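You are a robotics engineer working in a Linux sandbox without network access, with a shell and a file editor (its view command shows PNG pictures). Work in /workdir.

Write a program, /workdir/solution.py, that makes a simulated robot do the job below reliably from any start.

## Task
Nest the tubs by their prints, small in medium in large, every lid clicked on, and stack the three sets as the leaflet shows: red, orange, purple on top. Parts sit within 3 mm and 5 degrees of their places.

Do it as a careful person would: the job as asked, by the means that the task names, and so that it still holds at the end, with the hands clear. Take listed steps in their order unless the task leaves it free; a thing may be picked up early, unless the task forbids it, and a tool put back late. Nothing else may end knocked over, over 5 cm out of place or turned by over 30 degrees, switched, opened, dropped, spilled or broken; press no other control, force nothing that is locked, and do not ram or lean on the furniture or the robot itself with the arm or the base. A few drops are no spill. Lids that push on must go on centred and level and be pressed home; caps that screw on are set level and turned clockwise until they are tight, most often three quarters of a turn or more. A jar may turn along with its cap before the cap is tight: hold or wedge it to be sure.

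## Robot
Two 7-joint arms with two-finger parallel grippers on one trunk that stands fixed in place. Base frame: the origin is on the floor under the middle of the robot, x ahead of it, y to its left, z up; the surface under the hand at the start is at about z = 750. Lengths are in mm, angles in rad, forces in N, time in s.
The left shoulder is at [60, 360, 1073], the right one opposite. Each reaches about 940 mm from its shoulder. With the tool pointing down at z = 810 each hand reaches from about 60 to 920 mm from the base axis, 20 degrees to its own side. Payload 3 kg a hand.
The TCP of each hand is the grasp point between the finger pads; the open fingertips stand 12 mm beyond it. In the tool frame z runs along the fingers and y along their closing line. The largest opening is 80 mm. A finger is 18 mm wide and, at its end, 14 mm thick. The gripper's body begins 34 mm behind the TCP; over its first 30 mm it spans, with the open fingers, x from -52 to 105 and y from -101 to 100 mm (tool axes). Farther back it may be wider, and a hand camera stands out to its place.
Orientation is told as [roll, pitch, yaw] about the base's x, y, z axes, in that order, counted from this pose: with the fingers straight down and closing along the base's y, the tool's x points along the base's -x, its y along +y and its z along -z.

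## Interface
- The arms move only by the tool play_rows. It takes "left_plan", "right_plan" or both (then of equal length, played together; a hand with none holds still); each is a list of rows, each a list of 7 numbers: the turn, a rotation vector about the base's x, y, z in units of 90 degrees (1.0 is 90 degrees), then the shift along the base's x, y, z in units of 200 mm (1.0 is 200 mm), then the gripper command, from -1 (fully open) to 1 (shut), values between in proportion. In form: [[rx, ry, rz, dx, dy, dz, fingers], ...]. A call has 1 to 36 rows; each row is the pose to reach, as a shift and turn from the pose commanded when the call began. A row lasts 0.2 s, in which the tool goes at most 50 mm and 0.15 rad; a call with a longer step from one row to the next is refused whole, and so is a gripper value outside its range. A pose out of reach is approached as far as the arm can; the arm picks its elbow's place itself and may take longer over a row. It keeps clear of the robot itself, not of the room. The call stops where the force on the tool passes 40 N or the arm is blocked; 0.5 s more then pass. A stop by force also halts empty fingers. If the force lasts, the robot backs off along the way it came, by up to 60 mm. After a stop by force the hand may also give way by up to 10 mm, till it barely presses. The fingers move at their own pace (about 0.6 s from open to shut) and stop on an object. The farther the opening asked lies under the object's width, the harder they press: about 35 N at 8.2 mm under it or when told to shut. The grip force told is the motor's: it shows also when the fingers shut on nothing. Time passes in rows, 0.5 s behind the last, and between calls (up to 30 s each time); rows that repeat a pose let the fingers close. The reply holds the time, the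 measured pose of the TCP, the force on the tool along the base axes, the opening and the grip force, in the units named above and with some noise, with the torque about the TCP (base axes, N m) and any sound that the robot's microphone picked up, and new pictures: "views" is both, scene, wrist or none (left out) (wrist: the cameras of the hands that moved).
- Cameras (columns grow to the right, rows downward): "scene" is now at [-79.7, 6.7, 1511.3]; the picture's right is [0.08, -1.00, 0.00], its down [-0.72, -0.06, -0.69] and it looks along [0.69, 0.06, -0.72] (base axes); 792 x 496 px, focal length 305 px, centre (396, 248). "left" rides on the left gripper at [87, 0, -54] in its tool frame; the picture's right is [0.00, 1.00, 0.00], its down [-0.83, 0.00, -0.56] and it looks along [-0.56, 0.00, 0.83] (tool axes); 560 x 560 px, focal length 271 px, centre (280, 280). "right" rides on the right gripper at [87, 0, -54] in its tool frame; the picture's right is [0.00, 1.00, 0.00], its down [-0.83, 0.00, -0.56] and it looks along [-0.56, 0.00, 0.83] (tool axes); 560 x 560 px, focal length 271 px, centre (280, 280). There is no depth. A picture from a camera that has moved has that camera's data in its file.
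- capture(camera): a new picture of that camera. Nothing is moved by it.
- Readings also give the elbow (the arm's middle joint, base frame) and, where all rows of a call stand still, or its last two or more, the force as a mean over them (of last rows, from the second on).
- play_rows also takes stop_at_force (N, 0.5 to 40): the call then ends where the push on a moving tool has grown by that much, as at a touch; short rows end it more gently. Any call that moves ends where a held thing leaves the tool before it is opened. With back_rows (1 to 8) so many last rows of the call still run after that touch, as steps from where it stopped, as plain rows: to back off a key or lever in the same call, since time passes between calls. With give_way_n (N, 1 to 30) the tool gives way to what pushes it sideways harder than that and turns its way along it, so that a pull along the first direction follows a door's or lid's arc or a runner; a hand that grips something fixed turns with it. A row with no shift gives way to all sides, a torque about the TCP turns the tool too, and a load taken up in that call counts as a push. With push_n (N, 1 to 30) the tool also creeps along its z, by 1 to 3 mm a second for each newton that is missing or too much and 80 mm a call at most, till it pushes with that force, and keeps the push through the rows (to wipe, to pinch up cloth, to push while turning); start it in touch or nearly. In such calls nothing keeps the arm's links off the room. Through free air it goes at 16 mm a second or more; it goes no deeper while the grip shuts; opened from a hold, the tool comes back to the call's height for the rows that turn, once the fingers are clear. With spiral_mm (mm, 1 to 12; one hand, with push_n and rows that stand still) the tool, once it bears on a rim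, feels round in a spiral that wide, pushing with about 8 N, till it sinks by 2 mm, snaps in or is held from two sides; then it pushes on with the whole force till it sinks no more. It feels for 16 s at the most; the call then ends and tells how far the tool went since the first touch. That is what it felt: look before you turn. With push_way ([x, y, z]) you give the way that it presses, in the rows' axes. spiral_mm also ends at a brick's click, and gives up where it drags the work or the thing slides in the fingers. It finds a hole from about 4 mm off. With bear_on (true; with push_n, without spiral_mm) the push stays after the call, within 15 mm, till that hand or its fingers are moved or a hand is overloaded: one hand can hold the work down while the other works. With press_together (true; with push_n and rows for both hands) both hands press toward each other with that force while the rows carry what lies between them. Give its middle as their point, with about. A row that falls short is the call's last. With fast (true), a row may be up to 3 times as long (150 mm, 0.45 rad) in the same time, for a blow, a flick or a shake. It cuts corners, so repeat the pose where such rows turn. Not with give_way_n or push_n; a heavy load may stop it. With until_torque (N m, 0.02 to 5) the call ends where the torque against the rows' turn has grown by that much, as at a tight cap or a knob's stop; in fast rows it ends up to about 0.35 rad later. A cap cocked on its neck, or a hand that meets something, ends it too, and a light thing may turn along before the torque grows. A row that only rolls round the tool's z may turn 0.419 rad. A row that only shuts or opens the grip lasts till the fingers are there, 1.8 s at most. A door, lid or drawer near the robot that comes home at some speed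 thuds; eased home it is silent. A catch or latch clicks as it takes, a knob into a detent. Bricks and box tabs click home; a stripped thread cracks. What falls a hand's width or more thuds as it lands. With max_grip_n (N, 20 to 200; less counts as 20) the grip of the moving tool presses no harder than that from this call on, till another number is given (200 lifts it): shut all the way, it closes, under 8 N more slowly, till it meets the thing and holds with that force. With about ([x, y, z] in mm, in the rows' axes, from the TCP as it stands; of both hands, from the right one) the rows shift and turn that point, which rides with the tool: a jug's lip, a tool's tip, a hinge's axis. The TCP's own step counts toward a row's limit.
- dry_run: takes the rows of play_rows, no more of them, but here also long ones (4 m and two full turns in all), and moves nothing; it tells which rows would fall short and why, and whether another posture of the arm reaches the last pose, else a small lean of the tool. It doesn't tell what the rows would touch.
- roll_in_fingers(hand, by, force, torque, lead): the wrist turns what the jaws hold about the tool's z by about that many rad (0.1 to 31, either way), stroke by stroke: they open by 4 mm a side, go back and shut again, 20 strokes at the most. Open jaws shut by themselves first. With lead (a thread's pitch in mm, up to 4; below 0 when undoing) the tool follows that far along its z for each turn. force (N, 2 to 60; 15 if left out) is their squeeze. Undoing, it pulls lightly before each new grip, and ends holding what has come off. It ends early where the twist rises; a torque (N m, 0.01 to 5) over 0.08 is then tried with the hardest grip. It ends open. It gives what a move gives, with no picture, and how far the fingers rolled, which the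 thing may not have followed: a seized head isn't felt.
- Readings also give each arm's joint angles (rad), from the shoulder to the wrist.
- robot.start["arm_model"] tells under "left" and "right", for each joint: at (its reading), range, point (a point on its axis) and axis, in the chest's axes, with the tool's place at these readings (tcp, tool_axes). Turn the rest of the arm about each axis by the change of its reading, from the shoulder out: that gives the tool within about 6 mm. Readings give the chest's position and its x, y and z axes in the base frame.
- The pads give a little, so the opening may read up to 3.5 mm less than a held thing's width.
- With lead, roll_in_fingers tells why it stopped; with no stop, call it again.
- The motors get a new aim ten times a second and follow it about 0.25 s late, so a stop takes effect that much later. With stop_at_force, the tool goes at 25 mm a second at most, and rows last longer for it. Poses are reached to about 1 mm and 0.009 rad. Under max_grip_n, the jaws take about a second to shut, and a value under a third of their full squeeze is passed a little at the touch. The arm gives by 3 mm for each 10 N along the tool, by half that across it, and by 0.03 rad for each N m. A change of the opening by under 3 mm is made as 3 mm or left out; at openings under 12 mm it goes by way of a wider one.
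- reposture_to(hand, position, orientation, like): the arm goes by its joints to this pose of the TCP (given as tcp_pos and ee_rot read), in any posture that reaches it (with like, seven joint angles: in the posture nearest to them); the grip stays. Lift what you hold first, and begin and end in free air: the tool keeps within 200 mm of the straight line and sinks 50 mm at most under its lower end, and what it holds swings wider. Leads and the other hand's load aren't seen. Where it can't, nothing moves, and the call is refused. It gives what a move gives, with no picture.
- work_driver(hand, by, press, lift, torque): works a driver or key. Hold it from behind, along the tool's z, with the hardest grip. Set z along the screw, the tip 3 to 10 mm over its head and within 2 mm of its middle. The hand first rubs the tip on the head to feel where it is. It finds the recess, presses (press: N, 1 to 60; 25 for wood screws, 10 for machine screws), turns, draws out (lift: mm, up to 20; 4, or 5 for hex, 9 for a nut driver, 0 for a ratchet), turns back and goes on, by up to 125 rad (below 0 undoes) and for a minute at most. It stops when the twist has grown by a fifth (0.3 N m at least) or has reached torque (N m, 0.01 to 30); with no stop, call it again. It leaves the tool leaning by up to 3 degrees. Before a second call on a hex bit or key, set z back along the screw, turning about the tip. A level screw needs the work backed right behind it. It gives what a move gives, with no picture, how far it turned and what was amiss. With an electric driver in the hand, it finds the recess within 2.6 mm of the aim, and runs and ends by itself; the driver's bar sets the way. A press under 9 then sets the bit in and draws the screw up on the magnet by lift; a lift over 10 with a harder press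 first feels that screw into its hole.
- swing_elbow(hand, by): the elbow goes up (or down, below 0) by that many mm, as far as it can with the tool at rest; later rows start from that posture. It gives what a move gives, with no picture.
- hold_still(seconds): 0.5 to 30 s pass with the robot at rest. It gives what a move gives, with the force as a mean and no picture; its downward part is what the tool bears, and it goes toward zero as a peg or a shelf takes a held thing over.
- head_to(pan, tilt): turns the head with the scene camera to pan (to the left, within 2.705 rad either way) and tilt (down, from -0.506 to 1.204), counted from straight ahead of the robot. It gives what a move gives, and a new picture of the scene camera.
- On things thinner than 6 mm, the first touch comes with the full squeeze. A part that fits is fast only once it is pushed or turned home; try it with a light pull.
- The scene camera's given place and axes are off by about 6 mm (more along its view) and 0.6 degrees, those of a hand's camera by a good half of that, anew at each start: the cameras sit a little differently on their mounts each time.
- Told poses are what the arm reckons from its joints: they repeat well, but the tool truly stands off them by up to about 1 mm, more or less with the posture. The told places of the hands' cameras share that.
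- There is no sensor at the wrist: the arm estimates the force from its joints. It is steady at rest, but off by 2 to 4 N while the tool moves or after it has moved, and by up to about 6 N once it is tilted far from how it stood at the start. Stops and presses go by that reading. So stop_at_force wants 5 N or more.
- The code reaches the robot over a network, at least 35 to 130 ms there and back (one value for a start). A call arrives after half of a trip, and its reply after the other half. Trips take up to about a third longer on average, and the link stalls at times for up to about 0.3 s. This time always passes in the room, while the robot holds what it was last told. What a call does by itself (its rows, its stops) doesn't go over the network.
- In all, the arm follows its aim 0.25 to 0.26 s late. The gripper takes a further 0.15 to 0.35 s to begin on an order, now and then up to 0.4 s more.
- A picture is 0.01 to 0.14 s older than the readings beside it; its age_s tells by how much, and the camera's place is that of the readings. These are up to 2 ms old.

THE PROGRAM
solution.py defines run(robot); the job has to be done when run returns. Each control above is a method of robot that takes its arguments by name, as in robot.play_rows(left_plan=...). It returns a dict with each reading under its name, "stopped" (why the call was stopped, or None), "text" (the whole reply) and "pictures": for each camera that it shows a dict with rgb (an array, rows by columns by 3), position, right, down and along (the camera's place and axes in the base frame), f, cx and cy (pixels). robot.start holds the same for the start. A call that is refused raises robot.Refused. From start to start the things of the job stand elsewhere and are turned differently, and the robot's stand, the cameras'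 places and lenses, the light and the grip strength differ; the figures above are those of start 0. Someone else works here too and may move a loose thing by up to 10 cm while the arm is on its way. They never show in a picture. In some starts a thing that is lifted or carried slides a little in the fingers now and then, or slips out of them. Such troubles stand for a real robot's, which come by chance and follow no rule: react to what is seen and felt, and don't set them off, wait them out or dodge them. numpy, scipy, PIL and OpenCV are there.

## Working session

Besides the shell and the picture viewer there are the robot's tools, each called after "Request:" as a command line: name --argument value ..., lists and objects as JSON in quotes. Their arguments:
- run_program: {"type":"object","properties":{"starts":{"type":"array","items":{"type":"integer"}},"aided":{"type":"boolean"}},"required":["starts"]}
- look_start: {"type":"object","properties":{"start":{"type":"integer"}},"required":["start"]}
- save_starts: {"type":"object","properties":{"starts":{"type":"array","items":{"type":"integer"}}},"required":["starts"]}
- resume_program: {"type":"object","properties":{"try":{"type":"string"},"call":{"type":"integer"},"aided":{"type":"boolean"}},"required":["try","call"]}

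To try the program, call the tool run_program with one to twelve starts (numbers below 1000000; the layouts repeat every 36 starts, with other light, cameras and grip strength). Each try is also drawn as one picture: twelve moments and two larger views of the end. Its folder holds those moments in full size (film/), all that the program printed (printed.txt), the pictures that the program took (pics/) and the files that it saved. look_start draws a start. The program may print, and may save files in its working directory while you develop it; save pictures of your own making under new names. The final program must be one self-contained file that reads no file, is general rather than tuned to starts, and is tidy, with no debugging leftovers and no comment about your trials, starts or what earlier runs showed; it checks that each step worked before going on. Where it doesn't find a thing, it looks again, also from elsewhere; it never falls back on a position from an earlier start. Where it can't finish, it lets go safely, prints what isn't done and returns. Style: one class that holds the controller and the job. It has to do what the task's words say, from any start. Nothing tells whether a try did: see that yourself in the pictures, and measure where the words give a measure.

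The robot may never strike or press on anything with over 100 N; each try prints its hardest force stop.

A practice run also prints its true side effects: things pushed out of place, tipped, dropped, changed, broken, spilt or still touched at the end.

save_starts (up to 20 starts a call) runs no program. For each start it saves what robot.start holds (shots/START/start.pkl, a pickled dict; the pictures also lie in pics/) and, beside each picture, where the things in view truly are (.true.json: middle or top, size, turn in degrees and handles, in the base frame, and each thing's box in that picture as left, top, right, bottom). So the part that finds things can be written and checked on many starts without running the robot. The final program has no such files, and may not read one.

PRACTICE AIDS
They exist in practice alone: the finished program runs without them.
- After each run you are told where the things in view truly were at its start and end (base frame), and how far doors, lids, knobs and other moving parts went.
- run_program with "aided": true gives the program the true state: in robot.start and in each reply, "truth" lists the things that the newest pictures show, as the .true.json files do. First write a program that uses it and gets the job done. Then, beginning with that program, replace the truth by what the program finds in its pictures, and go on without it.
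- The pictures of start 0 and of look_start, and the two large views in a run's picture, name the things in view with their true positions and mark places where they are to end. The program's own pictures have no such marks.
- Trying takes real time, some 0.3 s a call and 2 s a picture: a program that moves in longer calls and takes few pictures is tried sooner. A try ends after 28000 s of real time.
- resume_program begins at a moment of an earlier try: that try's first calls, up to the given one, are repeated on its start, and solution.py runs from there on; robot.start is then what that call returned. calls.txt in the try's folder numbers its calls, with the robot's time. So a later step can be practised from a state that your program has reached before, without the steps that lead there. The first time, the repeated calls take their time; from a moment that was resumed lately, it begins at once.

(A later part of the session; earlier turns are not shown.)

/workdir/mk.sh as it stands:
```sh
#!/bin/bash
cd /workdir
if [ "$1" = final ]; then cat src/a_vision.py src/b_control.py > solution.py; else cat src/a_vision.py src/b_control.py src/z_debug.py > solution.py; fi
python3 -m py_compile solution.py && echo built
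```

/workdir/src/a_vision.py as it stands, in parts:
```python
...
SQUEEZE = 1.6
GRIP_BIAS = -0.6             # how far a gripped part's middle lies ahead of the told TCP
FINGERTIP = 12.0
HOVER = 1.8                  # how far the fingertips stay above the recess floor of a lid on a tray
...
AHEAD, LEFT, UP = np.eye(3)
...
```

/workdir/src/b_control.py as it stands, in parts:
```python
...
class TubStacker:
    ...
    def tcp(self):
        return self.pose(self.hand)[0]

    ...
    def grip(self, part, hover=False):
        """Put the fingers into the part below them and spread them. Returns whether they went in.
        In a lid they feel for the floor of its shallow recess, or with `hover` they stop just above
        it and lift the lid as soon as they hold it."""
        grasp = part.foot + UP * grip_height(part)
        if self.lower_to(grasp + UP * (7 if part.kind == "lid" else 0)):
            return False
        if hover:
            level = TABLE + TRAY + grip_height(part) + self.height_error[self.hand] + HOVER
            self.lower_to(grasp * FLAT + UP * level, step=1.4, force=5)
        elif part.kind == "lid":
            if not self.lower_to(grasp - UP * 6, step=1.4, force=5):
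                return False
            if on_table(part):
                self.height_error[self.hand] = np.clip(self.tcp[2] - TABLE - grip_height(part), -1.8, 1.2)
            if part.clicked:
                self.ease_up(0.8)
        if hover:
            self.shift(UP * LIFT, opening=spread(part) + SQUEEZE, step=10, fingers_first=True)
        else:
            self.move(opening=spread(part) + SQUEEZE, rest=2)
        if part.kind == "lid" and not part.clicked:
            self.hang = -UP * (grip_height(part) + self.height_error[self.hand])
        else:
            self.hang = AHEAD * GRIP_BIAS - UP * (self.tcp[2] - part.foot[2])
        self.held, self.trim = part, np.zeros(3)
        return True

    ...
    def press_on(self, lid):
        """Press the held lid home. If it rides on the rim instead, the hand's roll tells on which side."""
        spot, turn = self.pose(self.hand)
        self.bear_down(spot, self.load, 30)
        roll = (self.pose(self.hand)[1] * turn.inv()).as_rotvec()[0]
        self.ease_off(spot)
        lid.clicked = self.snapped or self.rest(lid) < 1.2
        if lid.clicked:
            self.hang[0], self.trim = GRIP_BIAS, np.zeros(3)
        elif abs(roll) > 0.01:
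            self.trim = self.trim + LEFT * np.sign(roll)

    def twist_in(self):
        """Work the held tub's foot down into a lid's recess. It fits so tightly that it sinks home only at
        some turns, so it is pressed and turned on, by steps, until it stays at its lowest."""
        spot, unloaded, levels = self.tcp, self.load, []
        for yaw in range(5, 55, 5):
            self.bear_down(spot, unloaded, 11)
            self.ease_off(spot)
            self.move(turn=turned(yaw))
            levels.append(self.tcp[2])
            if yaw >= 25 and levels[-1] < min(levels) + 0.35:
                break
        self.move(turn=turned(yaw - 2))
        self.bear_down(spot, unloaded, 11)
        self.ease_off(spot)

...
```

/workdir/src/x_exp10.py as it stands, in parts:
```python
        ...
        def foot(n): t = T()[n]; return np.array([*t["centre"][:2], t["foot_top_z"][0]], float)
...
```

Request:
resume_program --try "037_start5043" --call 273 --aided true

```text
start 5043: the program ran to its end; ended at 755 s after 343 calls; force stops 0; side effects: ne orange large is still touched; picture: runs/042_start5043/film.png
truly, at the start (base frame, mm): large printed tub middle [827.0, -77.0, 784.0], turned 71.0 degrees; medium printed tub middle [738.0, 74.0, 778.0], turned -96.0 degrees; small printed tub middle [594.0, 224.0, 772.0], turned -123.0 degrees; large orange print tub middle [753.0, 510.0, 789.0], turned -90.0 degrees; medium orange print tub middle [669.0, 368.0, 783.0], turned -90.0 degrees; small orange print tub middle [522.0, 526.0, 777.0], turned -90.0 degrees; large grape print tub middle [745.0, -422.0, 789.0], turned -92.0 degrees; medium grape print tub middle [665.0, -277.0, 783.0], turned -92.0 degrees; small grape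 print tub middle [514.0, -432.0, 777.0], turned -92.0 degrees; large lid middle [746.0, 219.0, 755.0], turned -95.0 degrees; medium lid middle [653.0, -122.0, 755.0], turned -96.0 degrees; small lid middle [605.0, 26.0, 755.0], turned -99.0 degrees; large orange lid middle [544.0, 381.0, 760.0], turned -90.0 degrees; medium orange lid middle [629.0, 517.0, 760.0], turned -90.0 degrees; small orange lid middle [772.0, 366.0, 760.0], turned -90.0 degrees; large purple lid middle [540.0, -287.0, 760.0], turned -92.0 degrees
truly, at the end (base frame, mm): large printed tub middle [415.0, -67.0, 784.0], turned -146.0 degrees; medium printed tub middle [414.0, -66.0, 781.0], turned 44.0 degrees; small printed tub middle [414.0, -67.0, 778.0], turned 34.0 degrees; large orange print tub middle [414.0, -67.0, 855.0], turned -133.0 degrees; medium orange print tub middle [669.0, 368.0, 783.0], turned -90.0 degrees; small orange print tub middle [522.0, 526.0, 777.0], turned -90.0 degrees; large grape print tub middle [745.0, -422.0, 789.0], turned -92.0 degrees; medium grape print tub middle [665.0, -277.0, 783.0], turned -92.0 degrees; small grape print tub middle [514.0, -432.0, 777.0], turned -92.0 degrees; large lid middle [415.0, -67.0, 816.0], turned 29.0 degrees; large orange lid middle [544.0, 381.0, 760.0], turned -90.0 degrees; medium orange lid middle [629.0, 517.0, 760.0], turned -90.0 degrees; small orange lid middle [772.0, 366.0, 760.0], turned -90.0 degrees; large purple lid middle [540.0, -287.0, 760.0], turned -92.0 degrees; medium purple lid middle [621.0, -426.0, 760.0], turned -92.0 degrees; small purple lid middle [768.0, -279.0, 760.0], turned -92.0 degrees
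PHASE 6 10.0/11 9.9/16 8.7/17 8.5/0 8.8/0 8.8/0 B[416.0, -68.0] M(-1,-1) S(-1,0) z850 h68 phase 0
PHASE 0 9.1/1 9.0/2 9.3/3 9.5/3 9.9/4 9.8/3 10.0/4 10.0/7 10.0/10 9.8/15 9.5/15 B[416.0, -69.0] M(0,-1) S(-1,0) z851 h69 phase 16
PHASE 4 9.6/3 10.0/4 10.4/9 9.8/14 10.4/1 9.3/3 8.9/1 B[416.0, -69.0] M(0,-1) S(-1,0) z850 h68 phase 1
PHASE 9 10.0/13 9.7/0 8.8/0 8.8/1 9.0/2 9.1/1 B[415.0, -69.0] M(0,0) S(-1,0) z850 h68 phase 0
PHASE 0 8.7/1 8.7/2 8.7/2 8.7/2 9.0/1 9.0/2 B[414.0, -68.0] M(0,0) S(-1,0) z850 h68 phase 1
PHASE 3 9.5/3 10.3/8 9.8/13 9.2/2 9.0/2 9.0/1 B[414.0, -68.0] M(0,1) S(-1,0) z850 h68 phase 1
PHASE 12 10.1/16 9.0/17 8.9/0 9.1/1 9.2/2 9.0/1 B[414.0, -67.0] M(0,1) S(-1,0) z850 h69 phase 1
PHASE 1 9.1/1 9.0/1 8.9/1 8.9/1 9.0/2 9.2/2 B[415.0, -67.0] M(-1,0) S(-1,-1) z850 h68 phase 0
```

```bash
cd /workdir && python3 - <<'E'
s=open('src/b_control.py').read()
s=s.replace("range(5, 55, 5)","range(5, 71, 5)")
s=s.replace("self.hang = AHEAD * GRIP_BIAS - UP * (self.tcp[2] - part.foot[2])","self.hang = np.append(GRIP_BIAS[self.hand], part.foot[2] - self.tcp[2])")
s=s.replace("self.hang[0], self.trim = GRIP_BIAS, np.zeros(3)","self.hang[:2], self.trim = GRIP_BIAS[self.hand], np.zeros(3)")
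open('src/b_control.py','w').write(s)
s=open('src/a_vision.py').read()
s=s.replace("GRIP_BIAS = -0.6             # how far a gripped part's middle lies ahead of the told TCP\n",
 "GRIP_BIAS = {\"left\": (-0.6, 0.3), \"right\": (-0.6, -0.3)}    # where a part is left, from the told TCP\n")
open('src/a_vision.py','w').write(s)
E
grep -n GRIP_BIAS src/a_vision.py src/b_control.py; ./mk.sh
```

```text
src/a_vision.py:36:GRIP_BIAS = {"left": (-0.6, 0.3), "right": (-0.6, -0.3)}    # where a part is left, from the told TCP
src/b_control.py:346:            self.hang = np.append(GRIP_BIAS[self.hand], part.foot[2] - self.tcp[2])
src/b_control.py:457:            self.hang[:2], self.trim = GRIP_BIAS[self.hand], np.zeros(3)
built
```

Request:
run_program --starts '[111,147,116,117,122,123,124,125,127,128,131,132]' --aided true

```text
start 111: the program ran to its end; ended at 908 s after 738 calls; force stops 0; side effects: none; picture: runs/043_start111/film.png
truly, at the start (base frame, mm): large printed tub middle [827.0, -77.0, 784.0], turned 71.0 degrees; medium printed tub middle [738.0, 74.0, 778.0], turned -96.0 degrees; small printed tub middle [594.0, 224.0, 772.0], turned -123.0 degrees; large orange print tub middle [753.0, 510.0, 789.0], turned -90.0 degrees; medium orange print tub middle [669.0, 368.0, 783.0], turned -90.0 degrees; small orange print tub middle [522.0, 526.0, 777.0], turned -90.0 degrees; large grape print tub middle [745.0, -422.0, 789.0], turned -92.0 degrees; medium grape print tub middle [665.0, -277.0, 783.0], turned -92.0 degrees; small grape print tub middle [514.0, -432.0, 777.0], turned -92.0 degrees; large lid middle [746.0, 219.0, 755.0], turned -95.0 degrees; medium lid middle [653.0, -122.0, 755.0], turned -96.0 degrees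; small lid middle [605.0, 26.0, 755.0], turned -99.0 degrees; large orange lid middle [544.0, 381.0, 760.0], turned -90.0 degrees; medium orange lid middle [629.0, 517.0, 760.0], turned -90.0 degrees; small orange lid middle [772.0, 366.0, 760.0], turned -90.0 degrees; large purple lid middle [540.0, -287.0, 760.0], turned -92.0 degrees
truly, at the end (base frame, mm): large printed tub middle [415.0, -81.0, 784.0], turned 104.0 degrees; medium printed tub middle [416.0, -80.0, 781.0], turned -66.0 degrees; small printed tub middle [416.0, -80.0, 778.0], turned -92.0 degrees; large orange print tub middle [415.0, -80.0, 850.0], turned -99.0 degrees; medium orange print tub middle [415.0, -80.0, 847.0], turned -69.0 degrees; large grape print tub middle [415.0, -80.0, 917.0], turned -14.0 degrees; medium grape print tub middle [415.0, -80.0, 914.0], turned -92.0 degrees; small grape print tub middle [415.0, -81.0, 911.0], turned -2.0 degrees; large lid middle [415.0, -81.0, 816.0], turned -154.0 degrees; large orange lid middle [415.0, -80.0, 882.0], turned -69.0 degrees; large purple lid middle [415.0, -80.0, 948.0], turned -92.0 degrees; medium purple lid middle [415.0, -80.0, 939.0], turned -2.0 degrees; small purple lid middle [415.0, -81.0, 930.0], turned -92.0 degrees; porridge oats box middle [582.0, -590.0, 857.0], turned -63.0 degrees; kitchen scale tare button middle [334.0, 617.0, 769.0], slid to -0.0 (shut 0.0, open 2.0); kitchen scale middle [420.0, 672.0, 759.0], turned -90.0 degrees
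truly, parts that move: kitchen scale tare button slides from 0 (shut) to 2 (open) mm: -0 at the start, -0 to -0 on the way, -0 at the end
The medium red tub is in place, 0.5 mm from its seat.
The small red tub is in place, 1.0 mm from its seat.
The small red lid is in place, 0.3 mm from its seat.
The medium red lid is in place, 0.9 mm from its seat.
The large red lid is in place, 0.0 mm from its seat.
The large orange tub is in place, 0.3 mm from its seat.
The medium orange tub is in place, 1.5 mm from its seat.
The small orange tub is in place, 0.6 mm from its seat.
The small orange lid is in place, 0.7 mm from its seat.
The medium orange lid is in place, 0.8 mm from its seat.
The large orange lid is in place, 0.0 mm from its seat.
The large purple tub is in place, 0.8 mm from its seat.
The medium purple tub is in place, 0.6 mm from its seat.
The small purple tub is in place, 0.7 mm from its seat.
The small purple lid is in place, 0.1 mm from its seat.
The medium purple lid is in place, 0.4 mm from its seat.
The large purple lid is in place, 0.0 mm from its seat.
All three sets are nested, closed and stacked.
calls 738 time 907.5 cpu 27

start 147: the program ran to its end; ended at 935 s after 756 calls; force stops 0; side effects: none; picture: runs/043_start147/film.png
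truly, at the start (base frame, mm): large printed tub middle [827.0, -77.0, 784.0], turned 71.0 degrees; medium printed tub middle [738.0, 74.0, 778.0], turned -96.0 degrees; small printed tub middle [594.0, 224.0, 772.0], turned -123.0 degrees; large orange print tub middle [753.0, 510.0, 789.0], turned -90.0 degrees; medium orange print tub middle [669.0, 368.0, 783.0], turned -90.0 degrees; small orange print tub middle [522.0, 526.0, 777.0], turned -90.0 degrees; large grape print tub middle [745.0, -422.0, 789.0], turned -92.0 degrees; medium grape print tub middle [665.0, -277.0, 783.0], turned -92.0 degrees; small grape print tub middle [514.0, -432.0, 777.0], turned -92.0 degrees; large lid middle [746.0, 219.0, 755.0], turned -95.0 degrees; medium lid middle [653.0, -122.0, 755.0], turned -96.0 degrees; small lid middle [605.0, 26.0, 755.0], turned -99.0 degrees; large orange lid middle [544.0, 381.0, 760.0], turned -90.0 degrees; medium orange lid middle [629.0, 517.0, 760.0], turned -90.0 degrees; small orange lid middle [772.0, 366.0, 760.0], turned -90.0 degrees; large purple lid middle [540.0, -287.0, 760.0], turned -92.0 degrees
truly, at the end (base frame, mm): large printed tub middle [421.0, -90.0, 784.0], turned 91.0 degrees; medium printed tub middle [421.0, -90.0, 781.0], turned -78.0 degrees; small printed tub middle [422.0, -91.0, 778.0], turned -105.0 degrees; large orange print tub middle [420.0, -90.0, 851.0], turned -101.0 degrees; medium orange print tub middle [420.0, -90.0, 848.0], turned -69.0 degrees; large grape print tub middle [420.0, -90.0, 918.0], turned -13.0 degrees; medium grape print tub middle [420.0, -91.0, 915.0], turned -92.0 degrees; small grape print tub middle [421.0, -90.0, 912.0], turned -2.0 degrees; large lid middle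 [421.0, -90.0, 816.0], turned -94.0 degrees; large orange lid middle [420.0, -90.0, 883.0], turned -69.0 degrees; large purple lid middle [420.0, -90.0, 949.0], turned -92.0 degrees; medium purple lid middle [420.0, -91.0, 940.0], turned -2.0 degrees; small purple lid middle [421.0, -90.0, 931.0], turned -92.0 degrees; porridge oats box middle [582.0, -590.0, 857.0], turned -63.0 degrees; kitchen scale tare button middle [334.0, 617.0, 769.0], slid to -0.0 (shut 0.0, open 2.0); kitchen scale middle [420.0, 672.0, 759.0], turned -90.0 degrees
truly, parts that move: kitchen scale tare button slides from 0 (shut) to 2 (open) mm: -0 at the start, -0 to -0 on the way, -0 at the end
The medium red tub is in place, 1.1 mm from its seat.
The small red tub is in place, 1.0 mm from its seat.
The small red lid is in place, 0.6 mm from its seat.
The medium red lid is in place, 0.8 mm from its seat.
The large red lid is in place, 0.0 mm from its seat.
The large orange tub is in place, 0.5 mm from its seat.
The medium orange tub is in place, 1.0 mm from its seat.
The small orange tub is in place, 1.5 mm from its seat.
The small orange lid is in place, 0.9 mm from its seat.
The medium orange lid is in place, 0.9 mm from its seat.
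The large orange lid is in place, 0.0 mm from its seat.
The large purple tub is in place, 0.3 mm from its seat.
The medium purple tub is in place, 0.8 mm from its seat.
The small purple tub is in place, 0.9 mm from its seat.
The small purple lid is in place, 0.7 mm from its seat.
The medium purple lid is in place, 0.6 mm from its seat.
The large purple lid is in place, 0.0 mm from its seat.
All three sets are nested, closed and stacked.
calls 756 time 935.3 cpu 29

start 116: the program ran to its end; ended at 1035 s after 842 calls; force stops 0; side effects: none; picture: runs/043_start116/film.png
truly, at the start (base frame, mm): large printed tub middle [862.0, -13.0, 784.0], turned 90.0 degrees; medium printed tub middle [681.0, 133.0, 778.0], turned -89.0 degrees; small printed tub middle [551.0, 216.0, 772.0], turned 90.0 degrees; large orange print tub middle [716.0, 561.0, 789.0], turned -90.0 degrees; medium orange print tub middle [631.0, 419.0, 783.0], turned -90.0 degrees; small orange print tub middle [485.0, 579.0, 777.0], turned -90.0 degrees; large grape print tub middle [687.0, -356.0, 789.0], turned -88.0 degrees; medium grape print tub middle [598.0, -216.0, 783.0], turned -88.0 degrees; small grape print tub middle [457.0, -381.0, 777.0], turned -88.0 degrees; large lid middle [709.0, 276.0, 755.0], turned -86.0 degrees; medium lid middle [622.0, -72.0, 755.0], turned -89.0 degrees; small lid middle [569.0, 81.0, 755.0], turned -103.0 degrees; large orange lid middle [506.0, 433.0, 760.0], turned -90.0 degrees; medium orange lid middle [592.0, 569.0, 760.0], turned -90.0 degrees; small orange lid middle [734.0, 417.0, 760.0], turned -90.0 degrees; large purple lid middle [473.0, -234.0, 760.0], turned -88.0 degrees
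truly, at the end (base frame, mm): large printed tub middle [375.0, -6.0, 784.0], turned 161.0 degrees; medium printed tub middle [375.0, -7.0, 781.0], turned -19.0 degrees; large orange print tub middle [375.0, -6.0, 850.0], turned -52.0 degrees; medium orange print tub middle [376.0, -6.0, 847.0], turned -67.0 degrees; large grape print tub middle [375.0, -6.0, 917.0], turned -13.0 degrees; medium grape print tub middle [375.0, -6.0, 914.0], turned -89.0 degrees; small grape print tub middle [376.0, -5.0, 911.0], turned 1.0 degrees; large lid middle [375.0, -7.0, 816.0], turned -87.0 degrees; large orange lid middle [375.0, -6.0, 882.0], turned -67.0 degrees; large purple lid middle [375.0, -6.0, 948.0], turned -89.0 degrees; medium purple lid middle [375.0, -6.0, 939.0], turned 1.0 degrees; small purple lid middle [376.0, -5.0, 930.0], turned -89.0 degrees; porridge oats box middle [532.0, -540.0, 857.0], turned -63.0 degrees; orange tub tray middle [610.0, 495.0, 756.0], turned -90.0 degrees; kitchen scale tare button middle [284.0, 667.0, 769.0], slid to -0.0 (shut 0.0, open 2.0); grape tub tray middle [579.0, -293.0, 756.0], turned -88.0 degrees
truly, parts that move: kitchen scale tare button slides from 0 (shut) to 2 (open) mm: -0 at the start, -0 to -0 on the way, -0 at the end
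The medium red tub is in place, 1.0 mm from its seat.
The small red tub is in place, 0.7 mm from its seat.
The small red lid is in place, 0.3 mm from its seat.
The medium red lid is in place, 1.2 mm from its seat.
The large red lid is in place, 0.0 mm from its seat.
The large orange tub is in place, 0.2 mm from its seat.
The medium orange tub is in place, 0.5 mm from its seat.
The small orange tub is in place, 0.8 mm from its seat.
The small orange lid is in place, 0.8 mm from its seat.
The medium orange lid is in place, 0.4 mm from its seat.
The large orange lid is in place, 0.0 mm from its seat.
The large purple tub is in place, 0.6 mm from its seat.
The medium purple tub is in place, 1.6 mm from its seat.
The small purple tub is in place, 0.8 mm from its seat.
The small purple lid is in place, 0.6 mm from its seat.
The medium purple lid is in place, 0.4 mm from its seat.
The large purple lid is in place, 0.0 mm from its seat.
All three sets are nested, closed and stacked.
calls 842 time 1034.9 cpu 28

start 117: the program ran to its end; ended at 972 s after 738 calls; force stops 0; side effects: none; picture: runs/043_start117/film.png
truly, at the start (base frame, mm): large printed tub middle [839.0, 6.0, 784.0], turned 178.0 degrees; medium printed tub middle [697.0, 119.0, 778.0], turned -90.0 degrees; small printed tub middle [558.0, 230.0, 772.0], turned 79.0 degrees; large orange print tub middle [716.0, 561.0, 789.0], turned -90.0 degrees; medium orange print tub middle [631.0, 419.0, 783.0], turned -90.0 degrees; small orange print tub middle [485.0, 579.0, 777.0], turned -90.0 degrees; large grape print tub middle [686.0, -358.0, 789.0], turned -87.0 degrees; medium grape print tub middle [593.0, -221.0, 783.0], turned -87.0 degrees; small grape print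 tub middle [456.0, -389.0, 777.0], turned -87.0 degrees; large lid middle [687.0, 275.0, 755.0], turned -95.0 degrees; medium lid middle [633.0, -85.0, 755.0], turned -90.0 degrees; small lid middle [580.0, 72.0, 755.0], turned -94.0 degrees; large orange lid middle [506.0, 433.0, 760.0], turned -90.0 degrees; medium orange lid middle [592.0, 569.0, 760.0], turned -90.0 degrees; small orange lid middle [734.0, 417.0, 760.0], turned -90.0 degrees; large purple lid middle [469.0, -242.0, 760.0], turned -87.0 degrees
truly, at the end (base frame, mm): large printed tub middle [388.0, -21.0, 784.0], turned -132.0 degrees; medium printed tub middle [387.0, -20.0, 781.0], turned -43.0 degrees; large orange print tub middle [388.0, -21.0, 850.0], turned -95.0 degrees; medium orange print tub middle [389.0, -21.0, 847.0], turned -64.0 degrees; large grape print tub middle [388.0, -21.0, 917.0], turned -10.0 degrees; medium grape print tub middle [388.0, -22.0, 914.0], turned -86.0 degrees; small grape print tub middle [389.0, -22.0, 911.0], turned 2.0 degrees; large lid middle [388.0, -21.0, 816.0], turned -115.0 degrees; large orange lid middle [388.0, -21.0, 882.0], turned -64.0 degrees; large purple lid middle [388.0, -21.0, 948.0], turned -87.0 degrees; medium purple lid middle [388.0, -22.0, 939.0], turned 3.0 degrees; small purple lid middle [389.0, -22.0, 930.0], turned -87.0 degrees; porridge oats box middle [532.0, -540.0, 857.0], turned -63.0 degrees; orange tub tray middle [610.0, 495.0, 756.0], turned -90.0 degrees; kitchen scale tare button middle [284.0, 667.0, 769.0], slid to -0.0 (shut 0.0, open 2.0); grape tub tray middle [576.0, -298.0, 756.0], turned -87.0 degrees
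truly, parts that move: kitchen scale tare button slides from 0 (shut) to 2 (open) mm: -0 at the start, -0 to -0 on the way, -0 at the end
The medium red tub is in place, 1.4 mm from its seat.
The small red tub is in place, 0.9 mm from its seat.
The small red lid is in place, 0.4 mm from its seat.
The medium red lid is in place, 0.9 mm from its seat.
The large red lid is in place, 0.0 mm from its seat.
The large orange tub is in place, 0.7 mm from its seat.
The medium orange tub is in place, 0.3 mm from its seat.
The small orange tub is in place, 0.2 mm from its seat.
The small orange lid is in place, 1.0 mm from its seat.
The medium orange lid is in place, 0.3 mm from its seat.
The large orange lid is in place, 0.0 mm from its seat.
The large purple tub is in place, 0.3 mm from its seat.
The medium purple tub is in place, 1.3 mm from its seat.
The small purple tub is in place, 0.5 mm from its seat.
The small purple lid is in place, 0.3 mm from its seat.
The medium purple lid is in place, 0.5 mm from its seat.
The large purple lid is in place, 0.0 mm from its seat.
All three sets are nested, closed and stacked.
calls 738 time 971.6 cpu 27

start 122: the program ran to its end; ended at 887 s after 722 calls; force stops 0; side effects: none; picture: runs/043_start122/film.png
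truly, at the start (base frame, mm): large printed tub middle [878.0, -81.0, 784.0], turned 81.0 degrees; medium printed tub middle [770.0, 88.0, 778.0], turned -90.0 degrees; small printed tub middle [629.0, 172.0, 772.0], turned 61.0 degrees; large orange print tub middle [816.0, 511.0, 789.0], turned -90.0 degrees; medium orange print tub middle [731.0, 369.0, 783.0], turned -90.0 degrees; small orange print tub middle [585.0, 529.0, 777.0], turned -90.0 degrees; large grape print tub middle [816.0, -401.0, 789.0], turned -90.0 degrees; medium grape print tub middle [731.0, -259.0, 783.0], turned -90.0 degrees; small grape print tub middle [585.0, -419.0, 777.0], turned -90.0 degrees; large lid middle [763.0, 230.0, 755.0], turned -90.0 degrees; medium lid middle [706.0, -116.0, 755.0], turned -90.0 degrees; small lid middle [679.0, -8.0, 755.0], turned -90.0 degrees; large orange lid middle [606.0, 383.0, 760.0], turned -90.0 degrees; medium orange lid middle [692.0, 519.0, 760.0], turned -90.0 degrees; small orange lid middle [834.0, 367.0, 760.0], turned -90.0 degrees; large purple lid middle [606.0, -273.0, 760.0], turned -90.0 degrees
truly, at the end (base frame, mm): large printed tub middle [489.0, -69.0, 784.0], turned 122.0 degrees; medium printed tub middle [491.0, -69.0, 781.0], turned -48.0 degrees; small printed tub middle [491.0, -69.0, 778.0], turned 104.0 degrees; large orange print tub middle [489.0, -69.0, 850.0], turned -45.0 degrees; medium orange print tub middle [488.0, -68.0, 847.0], turned -69.0 degrees; large grape print tub middle [489.0, -69.0, 917.0], turned -13.0 degrees; medium grape print tub middle [489.0, -67.0, 914.0], turned -90.0 degrees; small grape print tub middle [489.0, -68.0, 911.0], turned 0.0 degrees; large lid middle [489.0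, -69.0, 816.0], turned -118.0 degrees; large orange lid middle [489.0, -69.0, 882.0], turned -69.0 degrees; large purple lid middle [489.0, -69.0, 948.0], turned -90.0 degrees; medium purple lid middle [489.0, -67.0, 939.0], turned 0.0 degrees; small purple lid middle [489.0, -68.0, 930.0], turned -91.0 degrees; kitchen scale tare button middle [384.0, 617.0, 769.0], slid to -0.0 (shut 0.0, open 2.0); porridge oats box middle [632.0, -590.0, 857.0], turned -63.0 degrees; kitchen scale middle [470.0, 672.0, 759.0], turned -90.0 degrees
truly, parts that move: kitchen scale tare button slides from 0 (shut) to 2 (open) mm: -0 at the start, -0 to -0 on the way, -0 at the end
The medium red tub is in place, 1.0 mm from its seat.
The small red tub is in place, 0.3 mm from its seat.
The small red lid is in place, 0.3 mm from its seat.
The medium red lid is in place, 0.3 mm from its seat.
The large red lid is in place, 0.0 mm from its seat.
The large orange tub is in place, 0.5 mm from its seat.
The medium orange tub is in place, 0.8 mm from its seat.
The small orange tub is in place, 1.0 mm from its seat.
The small orange lid is in place, 0.2 mm from its seat.
The medium orange lid is in place, 0.4 mm from its seat.
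The large orange lid is in place, 0.0 mm from its seat.
The large purple tub is in place, 0.7 mm from its seat.
The medium purple tub is in place, 0.8 mm from its seat.
The small purple tub is in place, 0.8 mm from its seat.
The small purple lid is in place, 0.8 mm from its seat.
The medium purple lid is in place, 1.0 mm from its seat.
The large purple lid is in place, 0.0 mm from its seat.
All three sets are nested, closed and stacked.
calls 722 time 886.7 cpu 29

start 123: the program ran to its end; ended at 961 s after 759 calls; force stops 0; side effects: none; picture: runs/043_start123/film.png
truly, at the start (base frame, mm): large printed tub middle [846.0, -14.0, 784.0], turned 10.0 degrees; medium printed tub middle [702.0, 109.0, 778.0], turned -96.0 degrees; small printed tub middle [535.0, 188.0, 772.0], turned -91.0 degrees; large orange print tub middle [716.0, 561.0, 789.0], turned -90.0 degrees; medium orange print tub middle [631.0, 419.0, 783.0], turned -90.0 degrees; small orange print tub middle [485.0, 579.0, 777.0], turned -90.0 degrees; large grape print tub middle [692.0, -373.0, 789.0], turned -90.0 degrees; medium grape print tub middle [606.0, -231.0, 783.0], turned -90.0 degrees; small grape print tub middle [461.0, -392.0, 777.0], turned -90.0 degrees; large lid middle [688.0, 268.0, 755.0], turned -91.0 degrees; medium lid middle [617.0, -87.0, 755.0], turned -96.0 degrees; small lid middle [545.0, 28.0, 755.0], turned -91.0 degrees; large orange lid middle [506.0, 433.0, 760.0], turned -90.0 degrees; medium orange lid middle [592.0, 569.0, 760.0], turned -90.0 degrees; small orange lid middle [734.0, 417.0, 760.0], turned -90.0 degrees; large purple lid middle [481.0, -246.0, 760.0], turned -90.0 degrees
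truly, at the end (base frame, mm): large printed tub middle [359.0, -59.0, 784.0], turned 49.0 degrees; large orange print tub middle [359.0, -59.0, 850.0], turned -110.0 degrees; medium orange print tub middle [359.0, -59.0, 847.0], turned -80.0 degrees; large grape print tub middle [359.0, -59.0, 917.0], turned -8.0 degrees; medium grape print tub middle [358.0, -58.0, 914.0], turned -90.0 degrees; small grape print tub middle [360.0, -58.0, 911.0], turned 0.0 degrees; large lid middle [359.0, -59.0, 816.0], turned -129.0 degrees; large orange lid middle [359.0, -59.0, 882.0], turned -80.0 degrees; large purple lid middle [359.0, -59.0, 948.0], turned -90.0 degrees; medium purple lid middle [358.0, -58.0, 939.0], turned 0.0 degrees; small purple lid middle [360.0, -58.0, 930.0], turned -90.0 degrees; porridge oats box middle [532.0, -540.0, 857.0], turned -63.0 degrees; orange tub tray middle [610.0, 495.0, 756.0], turned -90.0 degrees; kitchen scale tare button middle [284.0, 667.0, 769.0], slid to -0.0 (shut 0.0, open 2.0); grape tub tray middle [585.0, -307.0, 756.0], turned -90.0 degrees; kitchen scale middle [370.0, 722.0, 759.0], turned -90.0 degrees
truly, parts that move: kitchen scale tare button slides from 0 (shut) to 2 (open) mm: -0 at the start, -0 to -0 on the way, -0 at the end
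The medium red tub is in place, 0.4 mm from its seat.
The small red tub is in place, 0.9 mm from its seat.
The small red lid is in place, 0.2 mm from its seat.
The medium red lid is in place, 0.6 mm from its seat.
The large red lid is in place, 0.0 mm from its seat.
The large orange tub is in place, 0.4 mm from its seat.
The medium orange tub is in place, 1.0 mm from its seat.
The small orange tub is in place, 1.1 mm from its seat.
The small orange lid is in place, 0.2 mm from its seat.
The medium orange lid is in place, 1.1 mm from its seat.
The large orange lid is in place, 0.0 mm from its seat.
The large purple tub is in place, 0.3 mm from its seat.
The medium purple tub is in place, 0.5 mm from its seat.
The small purple tub is in place, 0.9 mm from its seat.
The small purple lid is in place, 0.9 mm from its seat.
The medium purple lid is in place, 0.9 mm from its seat.
The large purple lid is in place, 0.0 mm from its seat.
All three sets are nested, closed and stacked.
calls 759 time 961.3 cpu 30

start 124: the program ran to its end; ended at 1012 s after 816 calls; force stops 0; side effects: none; picture: runs/043_start124/film.png
truly, at the start (base frame, mm): large printed tub middle [769.0, -113.0, 784.0], turned 155.0 degrees; medium printed tub middle [670.0, 38.0, 778.0], turned -90.0 degrees; small printed tub middle [544.0, 158.0, 772.0], turned -109.0 degrees; large orange print tub middle [716.0, 461.0, 789.0], turned -90.0 degrees; medium orange print tub middle [631.0, 319.0, 783.0], turned -90.0 degrees; small orange print tub middle [485.0, 479.0, 777.0], turned -90.0 degrees; large grape print tub middle [706.0, -455.0, 789.0], turned -87.0 degrees; medium grape print tub middle [613.0, -318.0, 783.0], turned -87.0 degrees; small grape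 print tub middle [476.0, -486.0, 777.0], turned -87.0 degrees; large lid middle [671.0, 166.0, 755.0], turned -88.0 degrees; medium lid middle [606.0, -166.0, 755.0], turned -90.0 degrees; small lid middle [562.0, -42.0, 755.0], turned -96.0 degrees; large orange lid middle [506.0, 333.0, 760.0], turned -90.0 degrees; medium orange lid middle [592.0, 469.0, 760.0], turned -90.0 degrees; small orange lid middle [734.0, 317.0, 760.0], turned -90.0 degrees; large purple lid middle [489.0, -339.0, 760.0], turned -87.0 degrees
truly, at the end (base frame, mm): large printed tub middle [377.0, 50.0, 784.0], turned -164.0 degrees; medium printed tub middle [377.0, 51.0, 781.0], turned -45.0 degrees; large orange print tub middle [378.0, 50.0, 850.0], turned -41.0 degrees; medium orange print tub middle [378.0, 50.0, 847.0], turned -66.0 degrees; large grape print tub middle [378.0, 50.0, 917.0], turned -10.0 degrees; medium grape print tub middle [378.0, 50.0, 914.0], turned -87.0 degrees; large lid middle [377.0, 50.0, 816.0], turned -115.0 degrees; large orange lid middle [378.0, 50.0, 882.0], turned -65.0 degrees; large purple lid middle [378.0, 50.0, 948.0], turned -87.0 degrees; small purple lid middle [378.0, 50.0, 930.0], turned -87.0 degrees; porridge oats box middle [532.0, -640.0, 857.0], turned -63.0 degrees; kitchen scale tare button middle [284.0, 567.0, 769.0], slid to -0.0 (shut 0.0, open 2.0); kitchen scale middle [370.0, 622.0, 759.0], turned -90.0 degrees; grape tub tray middle [597.0, -395.0, 756.0], turned -87.0 degrees; orange tub tray middle [610.0, 395.0, 756.0], turned -90.0 degrees
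truly, parts that move: kitchen scale tare button slides from 0 (shut) to 2 (open) mm: -0 at the start, -0 to -0 on the way, -0 at the end
The medium red tub is in place, 0.6 mm from its seat.
The small red tub is in place, 0.6 mm from its seat.
The small red lid is in place, 0.8 mm from its seat.
The medium red lid is in place, 1.1 mm from its seat.
The large red lid is in place, 0.0 mm from its seat.
The large orange tub is in place, 0.4 mm from its seat.
The medium orange tub is in place, 0.6 mm from its seat.
The small orange tub is in place, 1.4 mm from its seat.
The small orange lid is in place, 0.6 mm from its seat.
The medium orange lid is in place, 0.4 mm from its seat.
The large orange lid is in place, 0.0 mm from its seat.
The large purple tub is in place, 0.4 mm from its seat.
The medium purple tub is in place, 0.8 mm from its seat.
The small purple tub is in place, 1.5 mm from its seat.
The small purple lid is in place, 0.1 mm from its seat.
The medium purple lid is in place, 0.1 mm from its seat.
The large purple lid is in place, 0.0 mm from its seat.
All three sets are nested, closed and stacked.
calls 816 time 1011.7 cpu 29

start 125: the program ran to its end; ended at 974 s after 767 calls; force stops 0; side effects: none; picture: runs/043_start125/film.png
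truly, at the start (base frame, mm): large printed tub middle [756.0, 25.0, 784.0], turned -92.0 degrees; medium printed tub middle [682.0, 204.0, 778.0], turned 85.0 degrees; small printed tub middle [543.0, 309.0, 772.0], turned -171.0 degrees; large orange print tub middle [716.0, 611.0, 789.0], turned -90.0 degrees; medium orange print tub middle [631.0, 469.0, 783.0], turned -90.0 degrees; small orange print tub middle [485.0, 629.0, 777.0], turned -90.0 degrees; large grape print tub middle [694.0, -297.0, 789.0], turned -84.0 degrees; medium grape print tub middle [596.0, -164.0, 783.0], turned -84.0 degrees; small grape print tub middle [466.0, -338.0, 777.0], turned -84.0 degrees; large lid middle [678.0, 329.0, 755.0], turned -90.0 degrees; medium lid middle [606.0, -16.0, 755.0], turned -90.0 degrees; small lid middle [563.0, 135.0, 755.0], turned -91.0 degrees; large orange lid middle [506.0, 483.0, 760.0], turned -90.0 degrees; medium orange lid middle [592.0, 619.0, 760.0], turned -90.0 degrees; small orange lid middle [734.0, 467.0, 760.0], turned -90.0 degrees; large purple lid middle [473.0, -190.0, 760.0], turned -84.0 degrees
truly, at the end (base frame, mm): large printed tub middle [377.0, 29.0, 784.0], turned -51.0 degrees; medium printed tub middle [377.0, 30.0, 781.0], turned 123.0 degrees; large orange print tub middle [377.0, 29.0, 850.0], turned -51.0 degrees; medium orange print tub middle [376.0, 30.0, 847.0], turned -74.0 degrees; large grape print tub middle [377.0, 29.0, 917.0], turned -2.0 degrees; medium grape print tub middle [377.0, 30.0, 914.0], turned -84.0 degrees; small grape print tub middle [377.0, 29.0, 911.0], turned 12.0 degrees; large lid middle [377.0, 29.0, 816.0], turned -124.0 degrees; large orange lid middle [377.0, 29.0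, 882.0], turned -75.0 degrees; large purple lid middle [377.0, 29.0, 948.0], turned -84.0 degrees; medium purple lid middle [377.0, 30.0, 939.0], turned 5.0 degrees; small purple lid middle [377.0, 29.0, 930.0], turned -77.0 degrees; porridge oats box middle [532.0, -490.0, 857.0], turned -63.0 degrees; orange tub tray middle [610.0, 545.0, 756.0], turned -90.0 degrees; kitchen scale tare button middle [284.0, 717.0, 769.0], slid to -0.0 (shut 0.0, open 2.0); grape tub tray middle [582.0, -242.0, 756.0], turned -84.0 degrees
truly, parts that move: kitchen scale tare button slides from 0 (shut) to 2 (open) mm: -0 at the start, -0 to -0 on the way, -0 at the end
The medium red tub is in place, 0.9 mm from its seat.
The small red tub is in place, 0.7 mm from its seat.
The small red lid is in place, 0.9 mm from its seat.
The medium red lid is in place, 1.0 mm from its seat.
The large red lid is in place, 0.0 mm from its seat.
The large orange tub is in place, 0.3 mm from its seat.
The medium orange tub is in place, 1.0 mm from its seat.
The small orange tub is in place, 0.3 mm from its seat.
The small orange lid is in place, 0.5 mm from its seat.
The medium orange lid is in place, 0.9 mm from its seat.
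The large orange lid is in place, 0.0 mm from its seat.
The large purple tub is in place, 0.2 mm from its seat.
The medium purple tub is in place, 0.7 mm from its seat.
The small purple tub is in place, 0.6 mm from its seat.
The small purple lid is in place, 1.0 mm from its seat.
The medium purple lid is in place, 0.4 mm from its seat.
The large purple lid is in place, 0.0 mm from its seat.
All three sets are nested, closed and stacked.
calls 767 time 974.4 cpu 30

start 127: the program ran to its end; ended at 950 s after 714 calls; force stops 0; side effects: none; picture: runs/043_start127/film.png
truly, at the start (base frame, mm): large printed tub middle [744.0, -225.0, 784.0], turned 94.0 degrees; medium printed tub middle [670.0, -62.0, 778.0], turned -90.0 degrees; small printed tub middle [562.0, 26.0, 772.0], turned -97.0 degrees; large orange print tub middle [716.0, 361.0, 789.0], turned -90.0 degrees; medium orange print tub middle [631.0, 219.0, 783.0], turned -90.0 degrees; small orange print tub middle [485.0, 379.0, 777.0], turned -90.0 degrees; large grape print tub middle [675.0, -561.0, 789.0], turned -90.0 degrees; medium grape print tub middle [590.0, -420.0, 783.0], turned -90.0 degrees; small grape print tub middle [444.0, -581.0, 777.0], turned -90.0 degrees; large lid middle [700.0, 77.0, 755.0], turned -92.0 degrees; medium lid middle [606.0, -266.0, 755.0], turned -90.0 degrees; small lid middle [553.0, -134.0, 755.0], turned -97.0 degrees; large orange lid middle [506.0, 233.0, 760.0], turned -90.0 degrees; medium orange lid middle [592.0, 369.0, 760.0], turned -90.0 degrees; small orange lid middle [734.0, 217.0, 760.0], turned -90.0 degrees; large purple lid middle [465.0, -434.0, 760.0], turned -90.0 degrees
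truly, at the end (base frame, mm): large printed tub middle [350.0, -19.0, 784.0], turned 129.0 degrees; medium printed tub middle [350.0, -18.0, 781.0], turned -61.0 degrees; large orange print tub middle [350.0, -18.0, 850.0], turned -44.0 degrees; medium orange print tub middle [350.0, -18.0, 847.0], turned -68.0 degrees; large grape print tub middle [350.0, -18.0, 917.0], turned -13.0 degrees; medium grape print tub middle [351.0, -17.0, 914.0], turned -91.0 degrees; large lid middle [350.0, -19.0, 816.0], turned -153.0 degrees; large orange lid middle [350.0, -18.0, 882.0], turned -68.0 degrees; large purple lid middle [350.0, -18.0, 948.0], turned -90.0 degrees; small purple lid middle [352.0, -17.0, 930.0], turned -90.0 degrees; kitchen scale middle [370.0, 522.0, 759.0], turned -90.0 degrees; kitchen scale tare button middle [284.0, 467.0, 769.0], slid to -0.0 (shut 0.0, open 2.0); grape tub tray middle [569.0, -496.0, 756.0], turned -90.0 degrees; porridge oats box middle [532.0, -740.0, 857.0], turned -63.0 degrees; orange tub tray middle [610.0, 295.0, 756.0], turned -90.0 degrees
truly, parts that move: kitchen scale tare button slides from 0 (shut) to 2 (open) mm: -0 at the start, -0 to -0 on the way, -0 at the end
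The medium red tub is in place, 1.1 mm from its seat.
The small red tub is in place, 0.3 mm from its seat.
The small red lid is in place, 0.8 mm from its seat.
The medium red lid is in place, 0.8 mm from its seat.
The large red lid is in place, 0.0 mm from its seat.
The large orange tub is in place, 0.3 mm from its seat.
The medium orange tub is in place, 1.0 mm from its seat.
The small orange tub is in place, 0.3 mm from its seat.
The small orange lid is in place, 0.4 mm from its seat.
The medium orange lid is in place, 0.4 mm from its seat.
The large orange lid is in place, 0.0 mm from its seat.
The large purple tub is in place, 0.6 mm from its seat.
The medium purple tub is in place, 1.1 mm from its seat.
The small purple tub is in place, 1.4 mm from its seat.
The small purple lid is in place, 0.2 mm from its seat.
The medium purple lid is in place, 0.9 mm from its seat.
The large purple lid is in place, 0.0 mm from its seat.
All three sets are nested, closed and stacked.
calls 714 time 950.0 cpu 27

start 128: the program ran to its end; ended at 1001 s after 772 calls; force stops 0; side effects: none; picture: runs/043_start128/film.png
truly, at the start (base frame, mm): large printed tub middle [833.0, -40.0, 784.0], turned -135.0 degrees; medium printed tub middle [696.0, 138.0, 778.0], turned -93.0 degrees; small printed tub middle [536.0, 253.0, 772.0], turned 100.0 degrees; large orange print tub middle [716.0, 561.0, 789.0], turned -90.0 degrees; medium orange print tub middle [631.0, 419.0, 783.0], turned -90.0 degrees; small orange print tub middle [485.0, 579.0, 777.0], turned -90.0 degrees; large grape print tub middle [716.0, -351.0, 789.0], turned -90.0 degrees; medium grape print tub middle [631.0, -209.0, 783.0], turned -90.0 degrees; small grape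 print tub middle [485.0, -369.0, 777.0], turned -90.0 degrees; large lid middle [678.0, 279.0, 755.0], turned -90.0 degrees; medium lid middle [622.0, -61.0, 755.0], turned -93.0 degrees; small lid middle [566.0, 127.0, 755.0], turned -93.0 degrees; large orange lid middle [506.0, 433.0, 760.0], turned -90.0 degrees; medium orange lid middle [592.0, 569.0, 760.0], turned -90.0 degrees; small orange lid middle [734.0, 417.0, 760.0], turned -90.0 degrees; large purple lid middle [506.0, -223.0, 760.0], turned -90.0 degrees
truly, at the end (base frame, mm): large printed tub middle [401.0, -11.0, 784.0], turned -87.0 degrees; medium printed tub middle [400.0, -11.0, 781.0], turned -42.0 degrees; large orange print tub middle [402.0, -11.0, 850.0], turned -75.0 degrees; medium orange print tub middle [401.0, -11.0, 847.0], turned -69.0 degrees; large grape print tub middle [402.0, -11.0, 917.0], turned -14.0 degrees; medium grape print tub middle [402.0, -12.0, 914.0], turned -90.0 degrees; small grape print tub middle [403.0, -12.0, 911.0], turned 0.0 degrees; large lid middle [401.0, -11.0, 816.0], turned -110.0 degrees; large orange lid middle [402.0, -11.0, 882.0], turned -69.0 degrees; large purple lid middle [402.0, -11.0, 948.0], turned -90.0 degrees; medium purple lid middle [402.0, -12.0, 939.0], turned 0.0 degrees; small purple lid middle [403.0, -12.0, 930.0], turned -90.0 degrees; porridge oats box middle [532.0, -540.0, 857.0], turned -63.0 degrees; orange tub tray middle [610.0, 495.0, 756.0], turned -90.0 degrees; kitchen scale tare button middle [284.0, 667.0, 769.0], slid to -0.0 (shut 0.0, open 2.0); kitchen scale middle [370.0, 722.0, 759.0], turned -90.0 degrees
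truly, parts that move: kitchen scale tare button slides from 0 (shut) to 2 (open) mm: -0 at the start, -0 to -0 on the way, -0 at the end
The medium red tub is in place, 0.7 mm from its seat.
The small red tub is in place, 0.7 mm from its seat.
The small red lid is in place, 0.2 mm from its seat.
The medium red lid is in place, 0.3 mm from its seat.
The large red lid is in place, 0.0 mm from its seat.
The large orange tub is in place, 0.1 mm from its seat.
The medium orange tub is in place, 1.0 mm from its seat.
The small orange tub is in place, 0.7 mm from its seat.
The small orange lid is in place, 0.7 mm from its seat.
The medium orange lid is in place, 0.3 mm from its seat.
The large orange lid is in place, 0.0 mm from its seat.
The large purple tub is in place, 0.6 mm from its seat.
The medium purple tub is in place, 0.5 mm from its seat.
The small purple tub is in place, 0.4 mm from its seat.
The small purple lid is in place, 0.5 mm from its seat.
The medium purple lid is in place, 0.6 mm from its seat.
The large purple lid is in place, 0.0 mm from its seat.
All three sets are nested, closed and stacked.
calls 772 time 1001.4 cpu 33

start 131: the program ran to its end; ended at 1016 s after 815 calls; force stops 0; side effects: none; picture: runs/043_start131/film.png
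truly, at the start (base frame, mm): large printed tub middle [890.0, -17.0, 784.0], turned 25.0 degrees; medium printed tub middle [731.0, 139.0, 778.0], turned -90.0 degrees; small printed tub middle [594.0, 221.0, 772.0], turned -87.0 degrees; large orange print tub middle [766.0, 561.0, 789.0], turned -90.0 degrees; medium orange print tub middle [681.0, 419.0, 783.0], turned -90.0 degrees; small orange print tub middle [535.0, 579.0, 777.0], turned -90.0 degrees; large grape print tub middle [766.0, -351.0, 789.0], turned -90.0 degrees; medium grape print tub middle [681.0, -209.0, 783.0], turned -90.0 degrees; small grape print tub middle [535.0, -369.0, 777.0], turned -90.0 degrees; large lid middle [740.0, 278.0, 755.0], turned -89.0 degrees; medium lid middle [667.0, -64.0, 755.0], turned -90.0 degrees; small lid middle [615.0, 62.0, 755.0], turned -87.0 degrees; large orange lid middle [556.0, 433.0, 760.0], turned -90.0 degrees; medium orange lid middle [642.0, 569.0, 760.0], turned -90.0 degrees; small orange lid middle [784.0, 417.0, 760.0], turned -90.0 degrees; large purple lid middle [556.0, -223.0, 760.0], turned -90.0 degrees
truly, at the end (base frame, mm): large printed tub middle [446.0, -38.0, 784.0], turned 136.0 degrees; medium printed tub middle [447.0, -37.0, 781.0], turned 23.0 degrees; small printed tub middle [447.0, -37.0, 778.0], turned 26.0 degrees; large orange print tub middle [446.0, -38.0, 850.0], turned -9.0 degrees; medium orange print tub middle [447.0, -37.0, 847.0], turned -24.0 degrees; large grape print tub middle [446.0, -38.0, 917.0], turned 32.0 degrees; medium grape print tub middle [446.0, -38.0, 914.0], turned -90.0 degrees; small grape print tub middle [447.0, -38.0, 911.0], turned 0.0 degrees; large lid middle [446.0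, -38.0, 816.0], turned -46.0 degrees; large orange lid middle [446.0, -38.0, 882.0], turned -23.0 degrees; large purple lid middle [447.0, -38.0, 948.0], turned -90.0 degrees; medium purple lid middle [446.0, -38.0, 939.0], turned 0.0 degrees; small purple lid middle [447.0, -38.0, 930.0], turned -90.0 degrees; porridge oats box middle [582.0, -540.0, 857.0], turned -63.0 degrees; kitchen scale tare button middle [334.0, 667.0, 769.0], slid to -0.0 (shut 0.0, open 2.0); kitchen scale middle [420.0, 722.0, 759.0], turned -90.0 degrees
truly, parts that move: kitchen scale tare button slides from 0 (shut) to 2 (open) mm: -0 at the start, -0 to -0 on the way, -0 at the end
The medium red tub is in place, 0.8 mm from its seat.
The small red tub is in place, 0.5 mm from its seat.
The small red lid is in place, 0.8 mm from its seat.
The medium red lid is in place, 0.2 mm from its seat.
The large red lid is in place, 0.0 mm from its seat.
The large orange tub is in place, 0.4 mm from its seat.
The medium orange tub is in place, 0.2 mm from its seat.
The small orange tub is in place, 0.9 mm from its seat.
The small orange lid is in place, 0.6 mm from its seat.
The medium orange lid is in place, 0.4 mm from its seat.
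The large orange lid is in place, 0.0 mm from its seat.
The large purple tub is in place, 0.3 mm from its seat.
The medium purple tub is in place, 0.6 mm from its seat.
The small purple tub is in place, 0.2 mm from its seat.
The small purple lid is in place, 0.6 mm from its seat.
The medium purple lid is in place, 0.4 mm from its seat.
The large purple lid is in place, 0.0 mm from its seat.
All three sets are nested, closed and stacked.
calls 815 time 1016.3 cpu 28

start 132: the program ran to its end; ended at 985 s after 801 calls; force stops 0; side effects: none; picture: runs/043_start132/film.png
truly, at the start (base frame, mm): large printed tub middle [880.0, 6.0, 784.0], turned 142.0 degrees; medium printed tub middle [693.0, 122.0, 778.0], turned -91.0 degrees; small printed tub middle [560.0, 250.0, 772.0], turned 83.0 degrees; large orange print tub middle [716.0, 561.0, 789.0], turned -90.0 degrees; medium orange print tub middle [631.0, 419.0, 783.0], turned -90.0 degrees; small orange print tub middle [485.0, 579.0, 777.0], turned -90.0 degrees; large grape print tub middle [676.0, -353.0, 789.0], turned -89.0 degrees; medium grape print tub middle [589.0, -212.0, 783.0], turned -89.0 degrees; small grape print tub middle [445.0, -374.0, 777.0], turned -89.0 degrees; large lid middle [692.0, 273.0, 755.0], turned -85.0 degrees; medium lid middle [624.0, -80.0, 755.0], turned -91.0 degrees; small lid middle [573.0, 76.0, 755.0], turned -91.0 degrees; large orange lid middle [506.0, 433.0, 760.0], turned -90.0 degrees; medium orange lid middle [592.0, 569.0, 760.0], turned -90.0 degrees; small orange lid middle [734.0, 417.0, 760.0], turned -90.0 degrees; large purple lid middle [465.0, -228.0, 760.0], turned -89.0 degrees
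truly, at the end (base frame, mm): large printed tub middle [378.0, 5.0, 784.0], turned 172.0 degrees; medium printed tub middle [378.0, 4.0, 781.0], turned -57.0 degrees; large orange print tub middle [378.0, 5.0, 850.0], turned -104.0 degrees; medium orange print tub middle [378.0, 4.0, 847.0], turned -74.0 degrees; large grape print tub middle [378.0, 5.0, 917.0], turned -3.0 degrees; medium grape print tub middle [379.0, 6.0, 914.0], turned -90.0 degrees; large lid middle [378.0, 5.0, 816.0], turned -123.0 degrees; large orange lid middle [378.0, 5.0, 882.0], turned -74.0 degrees; large purple lid middle [378.0, 5.0, 948.0], turned -89.0 degrees; medium purple lid middle [378.0, 6.0, 939.0], turned 0.0 degrees; small purple lid middle [380.0, 6.0, 930.0], turned -90.0 degrees; porridge oats box middle [532.0, -540.0, 857.0], turned -63.0 degrees; orange tub tray middle [610.0, 495.0, 756.0], turned -90.0 degrees; kitchen scale tare button middle [284.0, 667.0, 769.0], slid to -0.0 (shut 0.0, open 2.0); grape tub tray middle [569.0, -288.0, 756.0], turned -89.0 degrees; kitchen scale middle [370.0, 722.0, 759.0], turned -90.0 degrees
truly, parts that move: kitchen scale tare button slides from 0 (shut) to 2 (open) mm: -0 at the start, -0 to -0 on the way, -0 at the end
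The medium red tub is in place, 1.0 mm from its seat.
The small red tub is in place, 0.4 mm from its seat.
The small red lid is in place, 0.8 mm from its seat.
The medium red lid is in place, 0.9 mm from its seat.
The large red lid is in place, 0.0 mm from its seat.
The large orange tub is in place, 0.2 mm from its seat.
The medium orange tub is in place, 0.8 mm from its seat.
The small orange tub is in place, 0.9 mm from its seat.
The small orange lid is in place, 0.6 mm from its seat.
The medium orange lid is in place, 0.7 mm from its seat.
The large orange lid is in place, 0.0 mm from its seat.
The large purple tub is in place, 0.2 mm from its seat.
The medium purple tub is in place, 0.7 mm from its seat.
The small purple tub is in place, 1.3 mm from its seat.
The small purple lid is in place, 0.8 mm from its seat.
The medium purple lid is in place, 1.0 mm from its seat.
The large purple lid is in place, 0.0 mm from its seat.
All three sets are nested, closed and stacked.
calls 801 time 985.2 cpu 29
```

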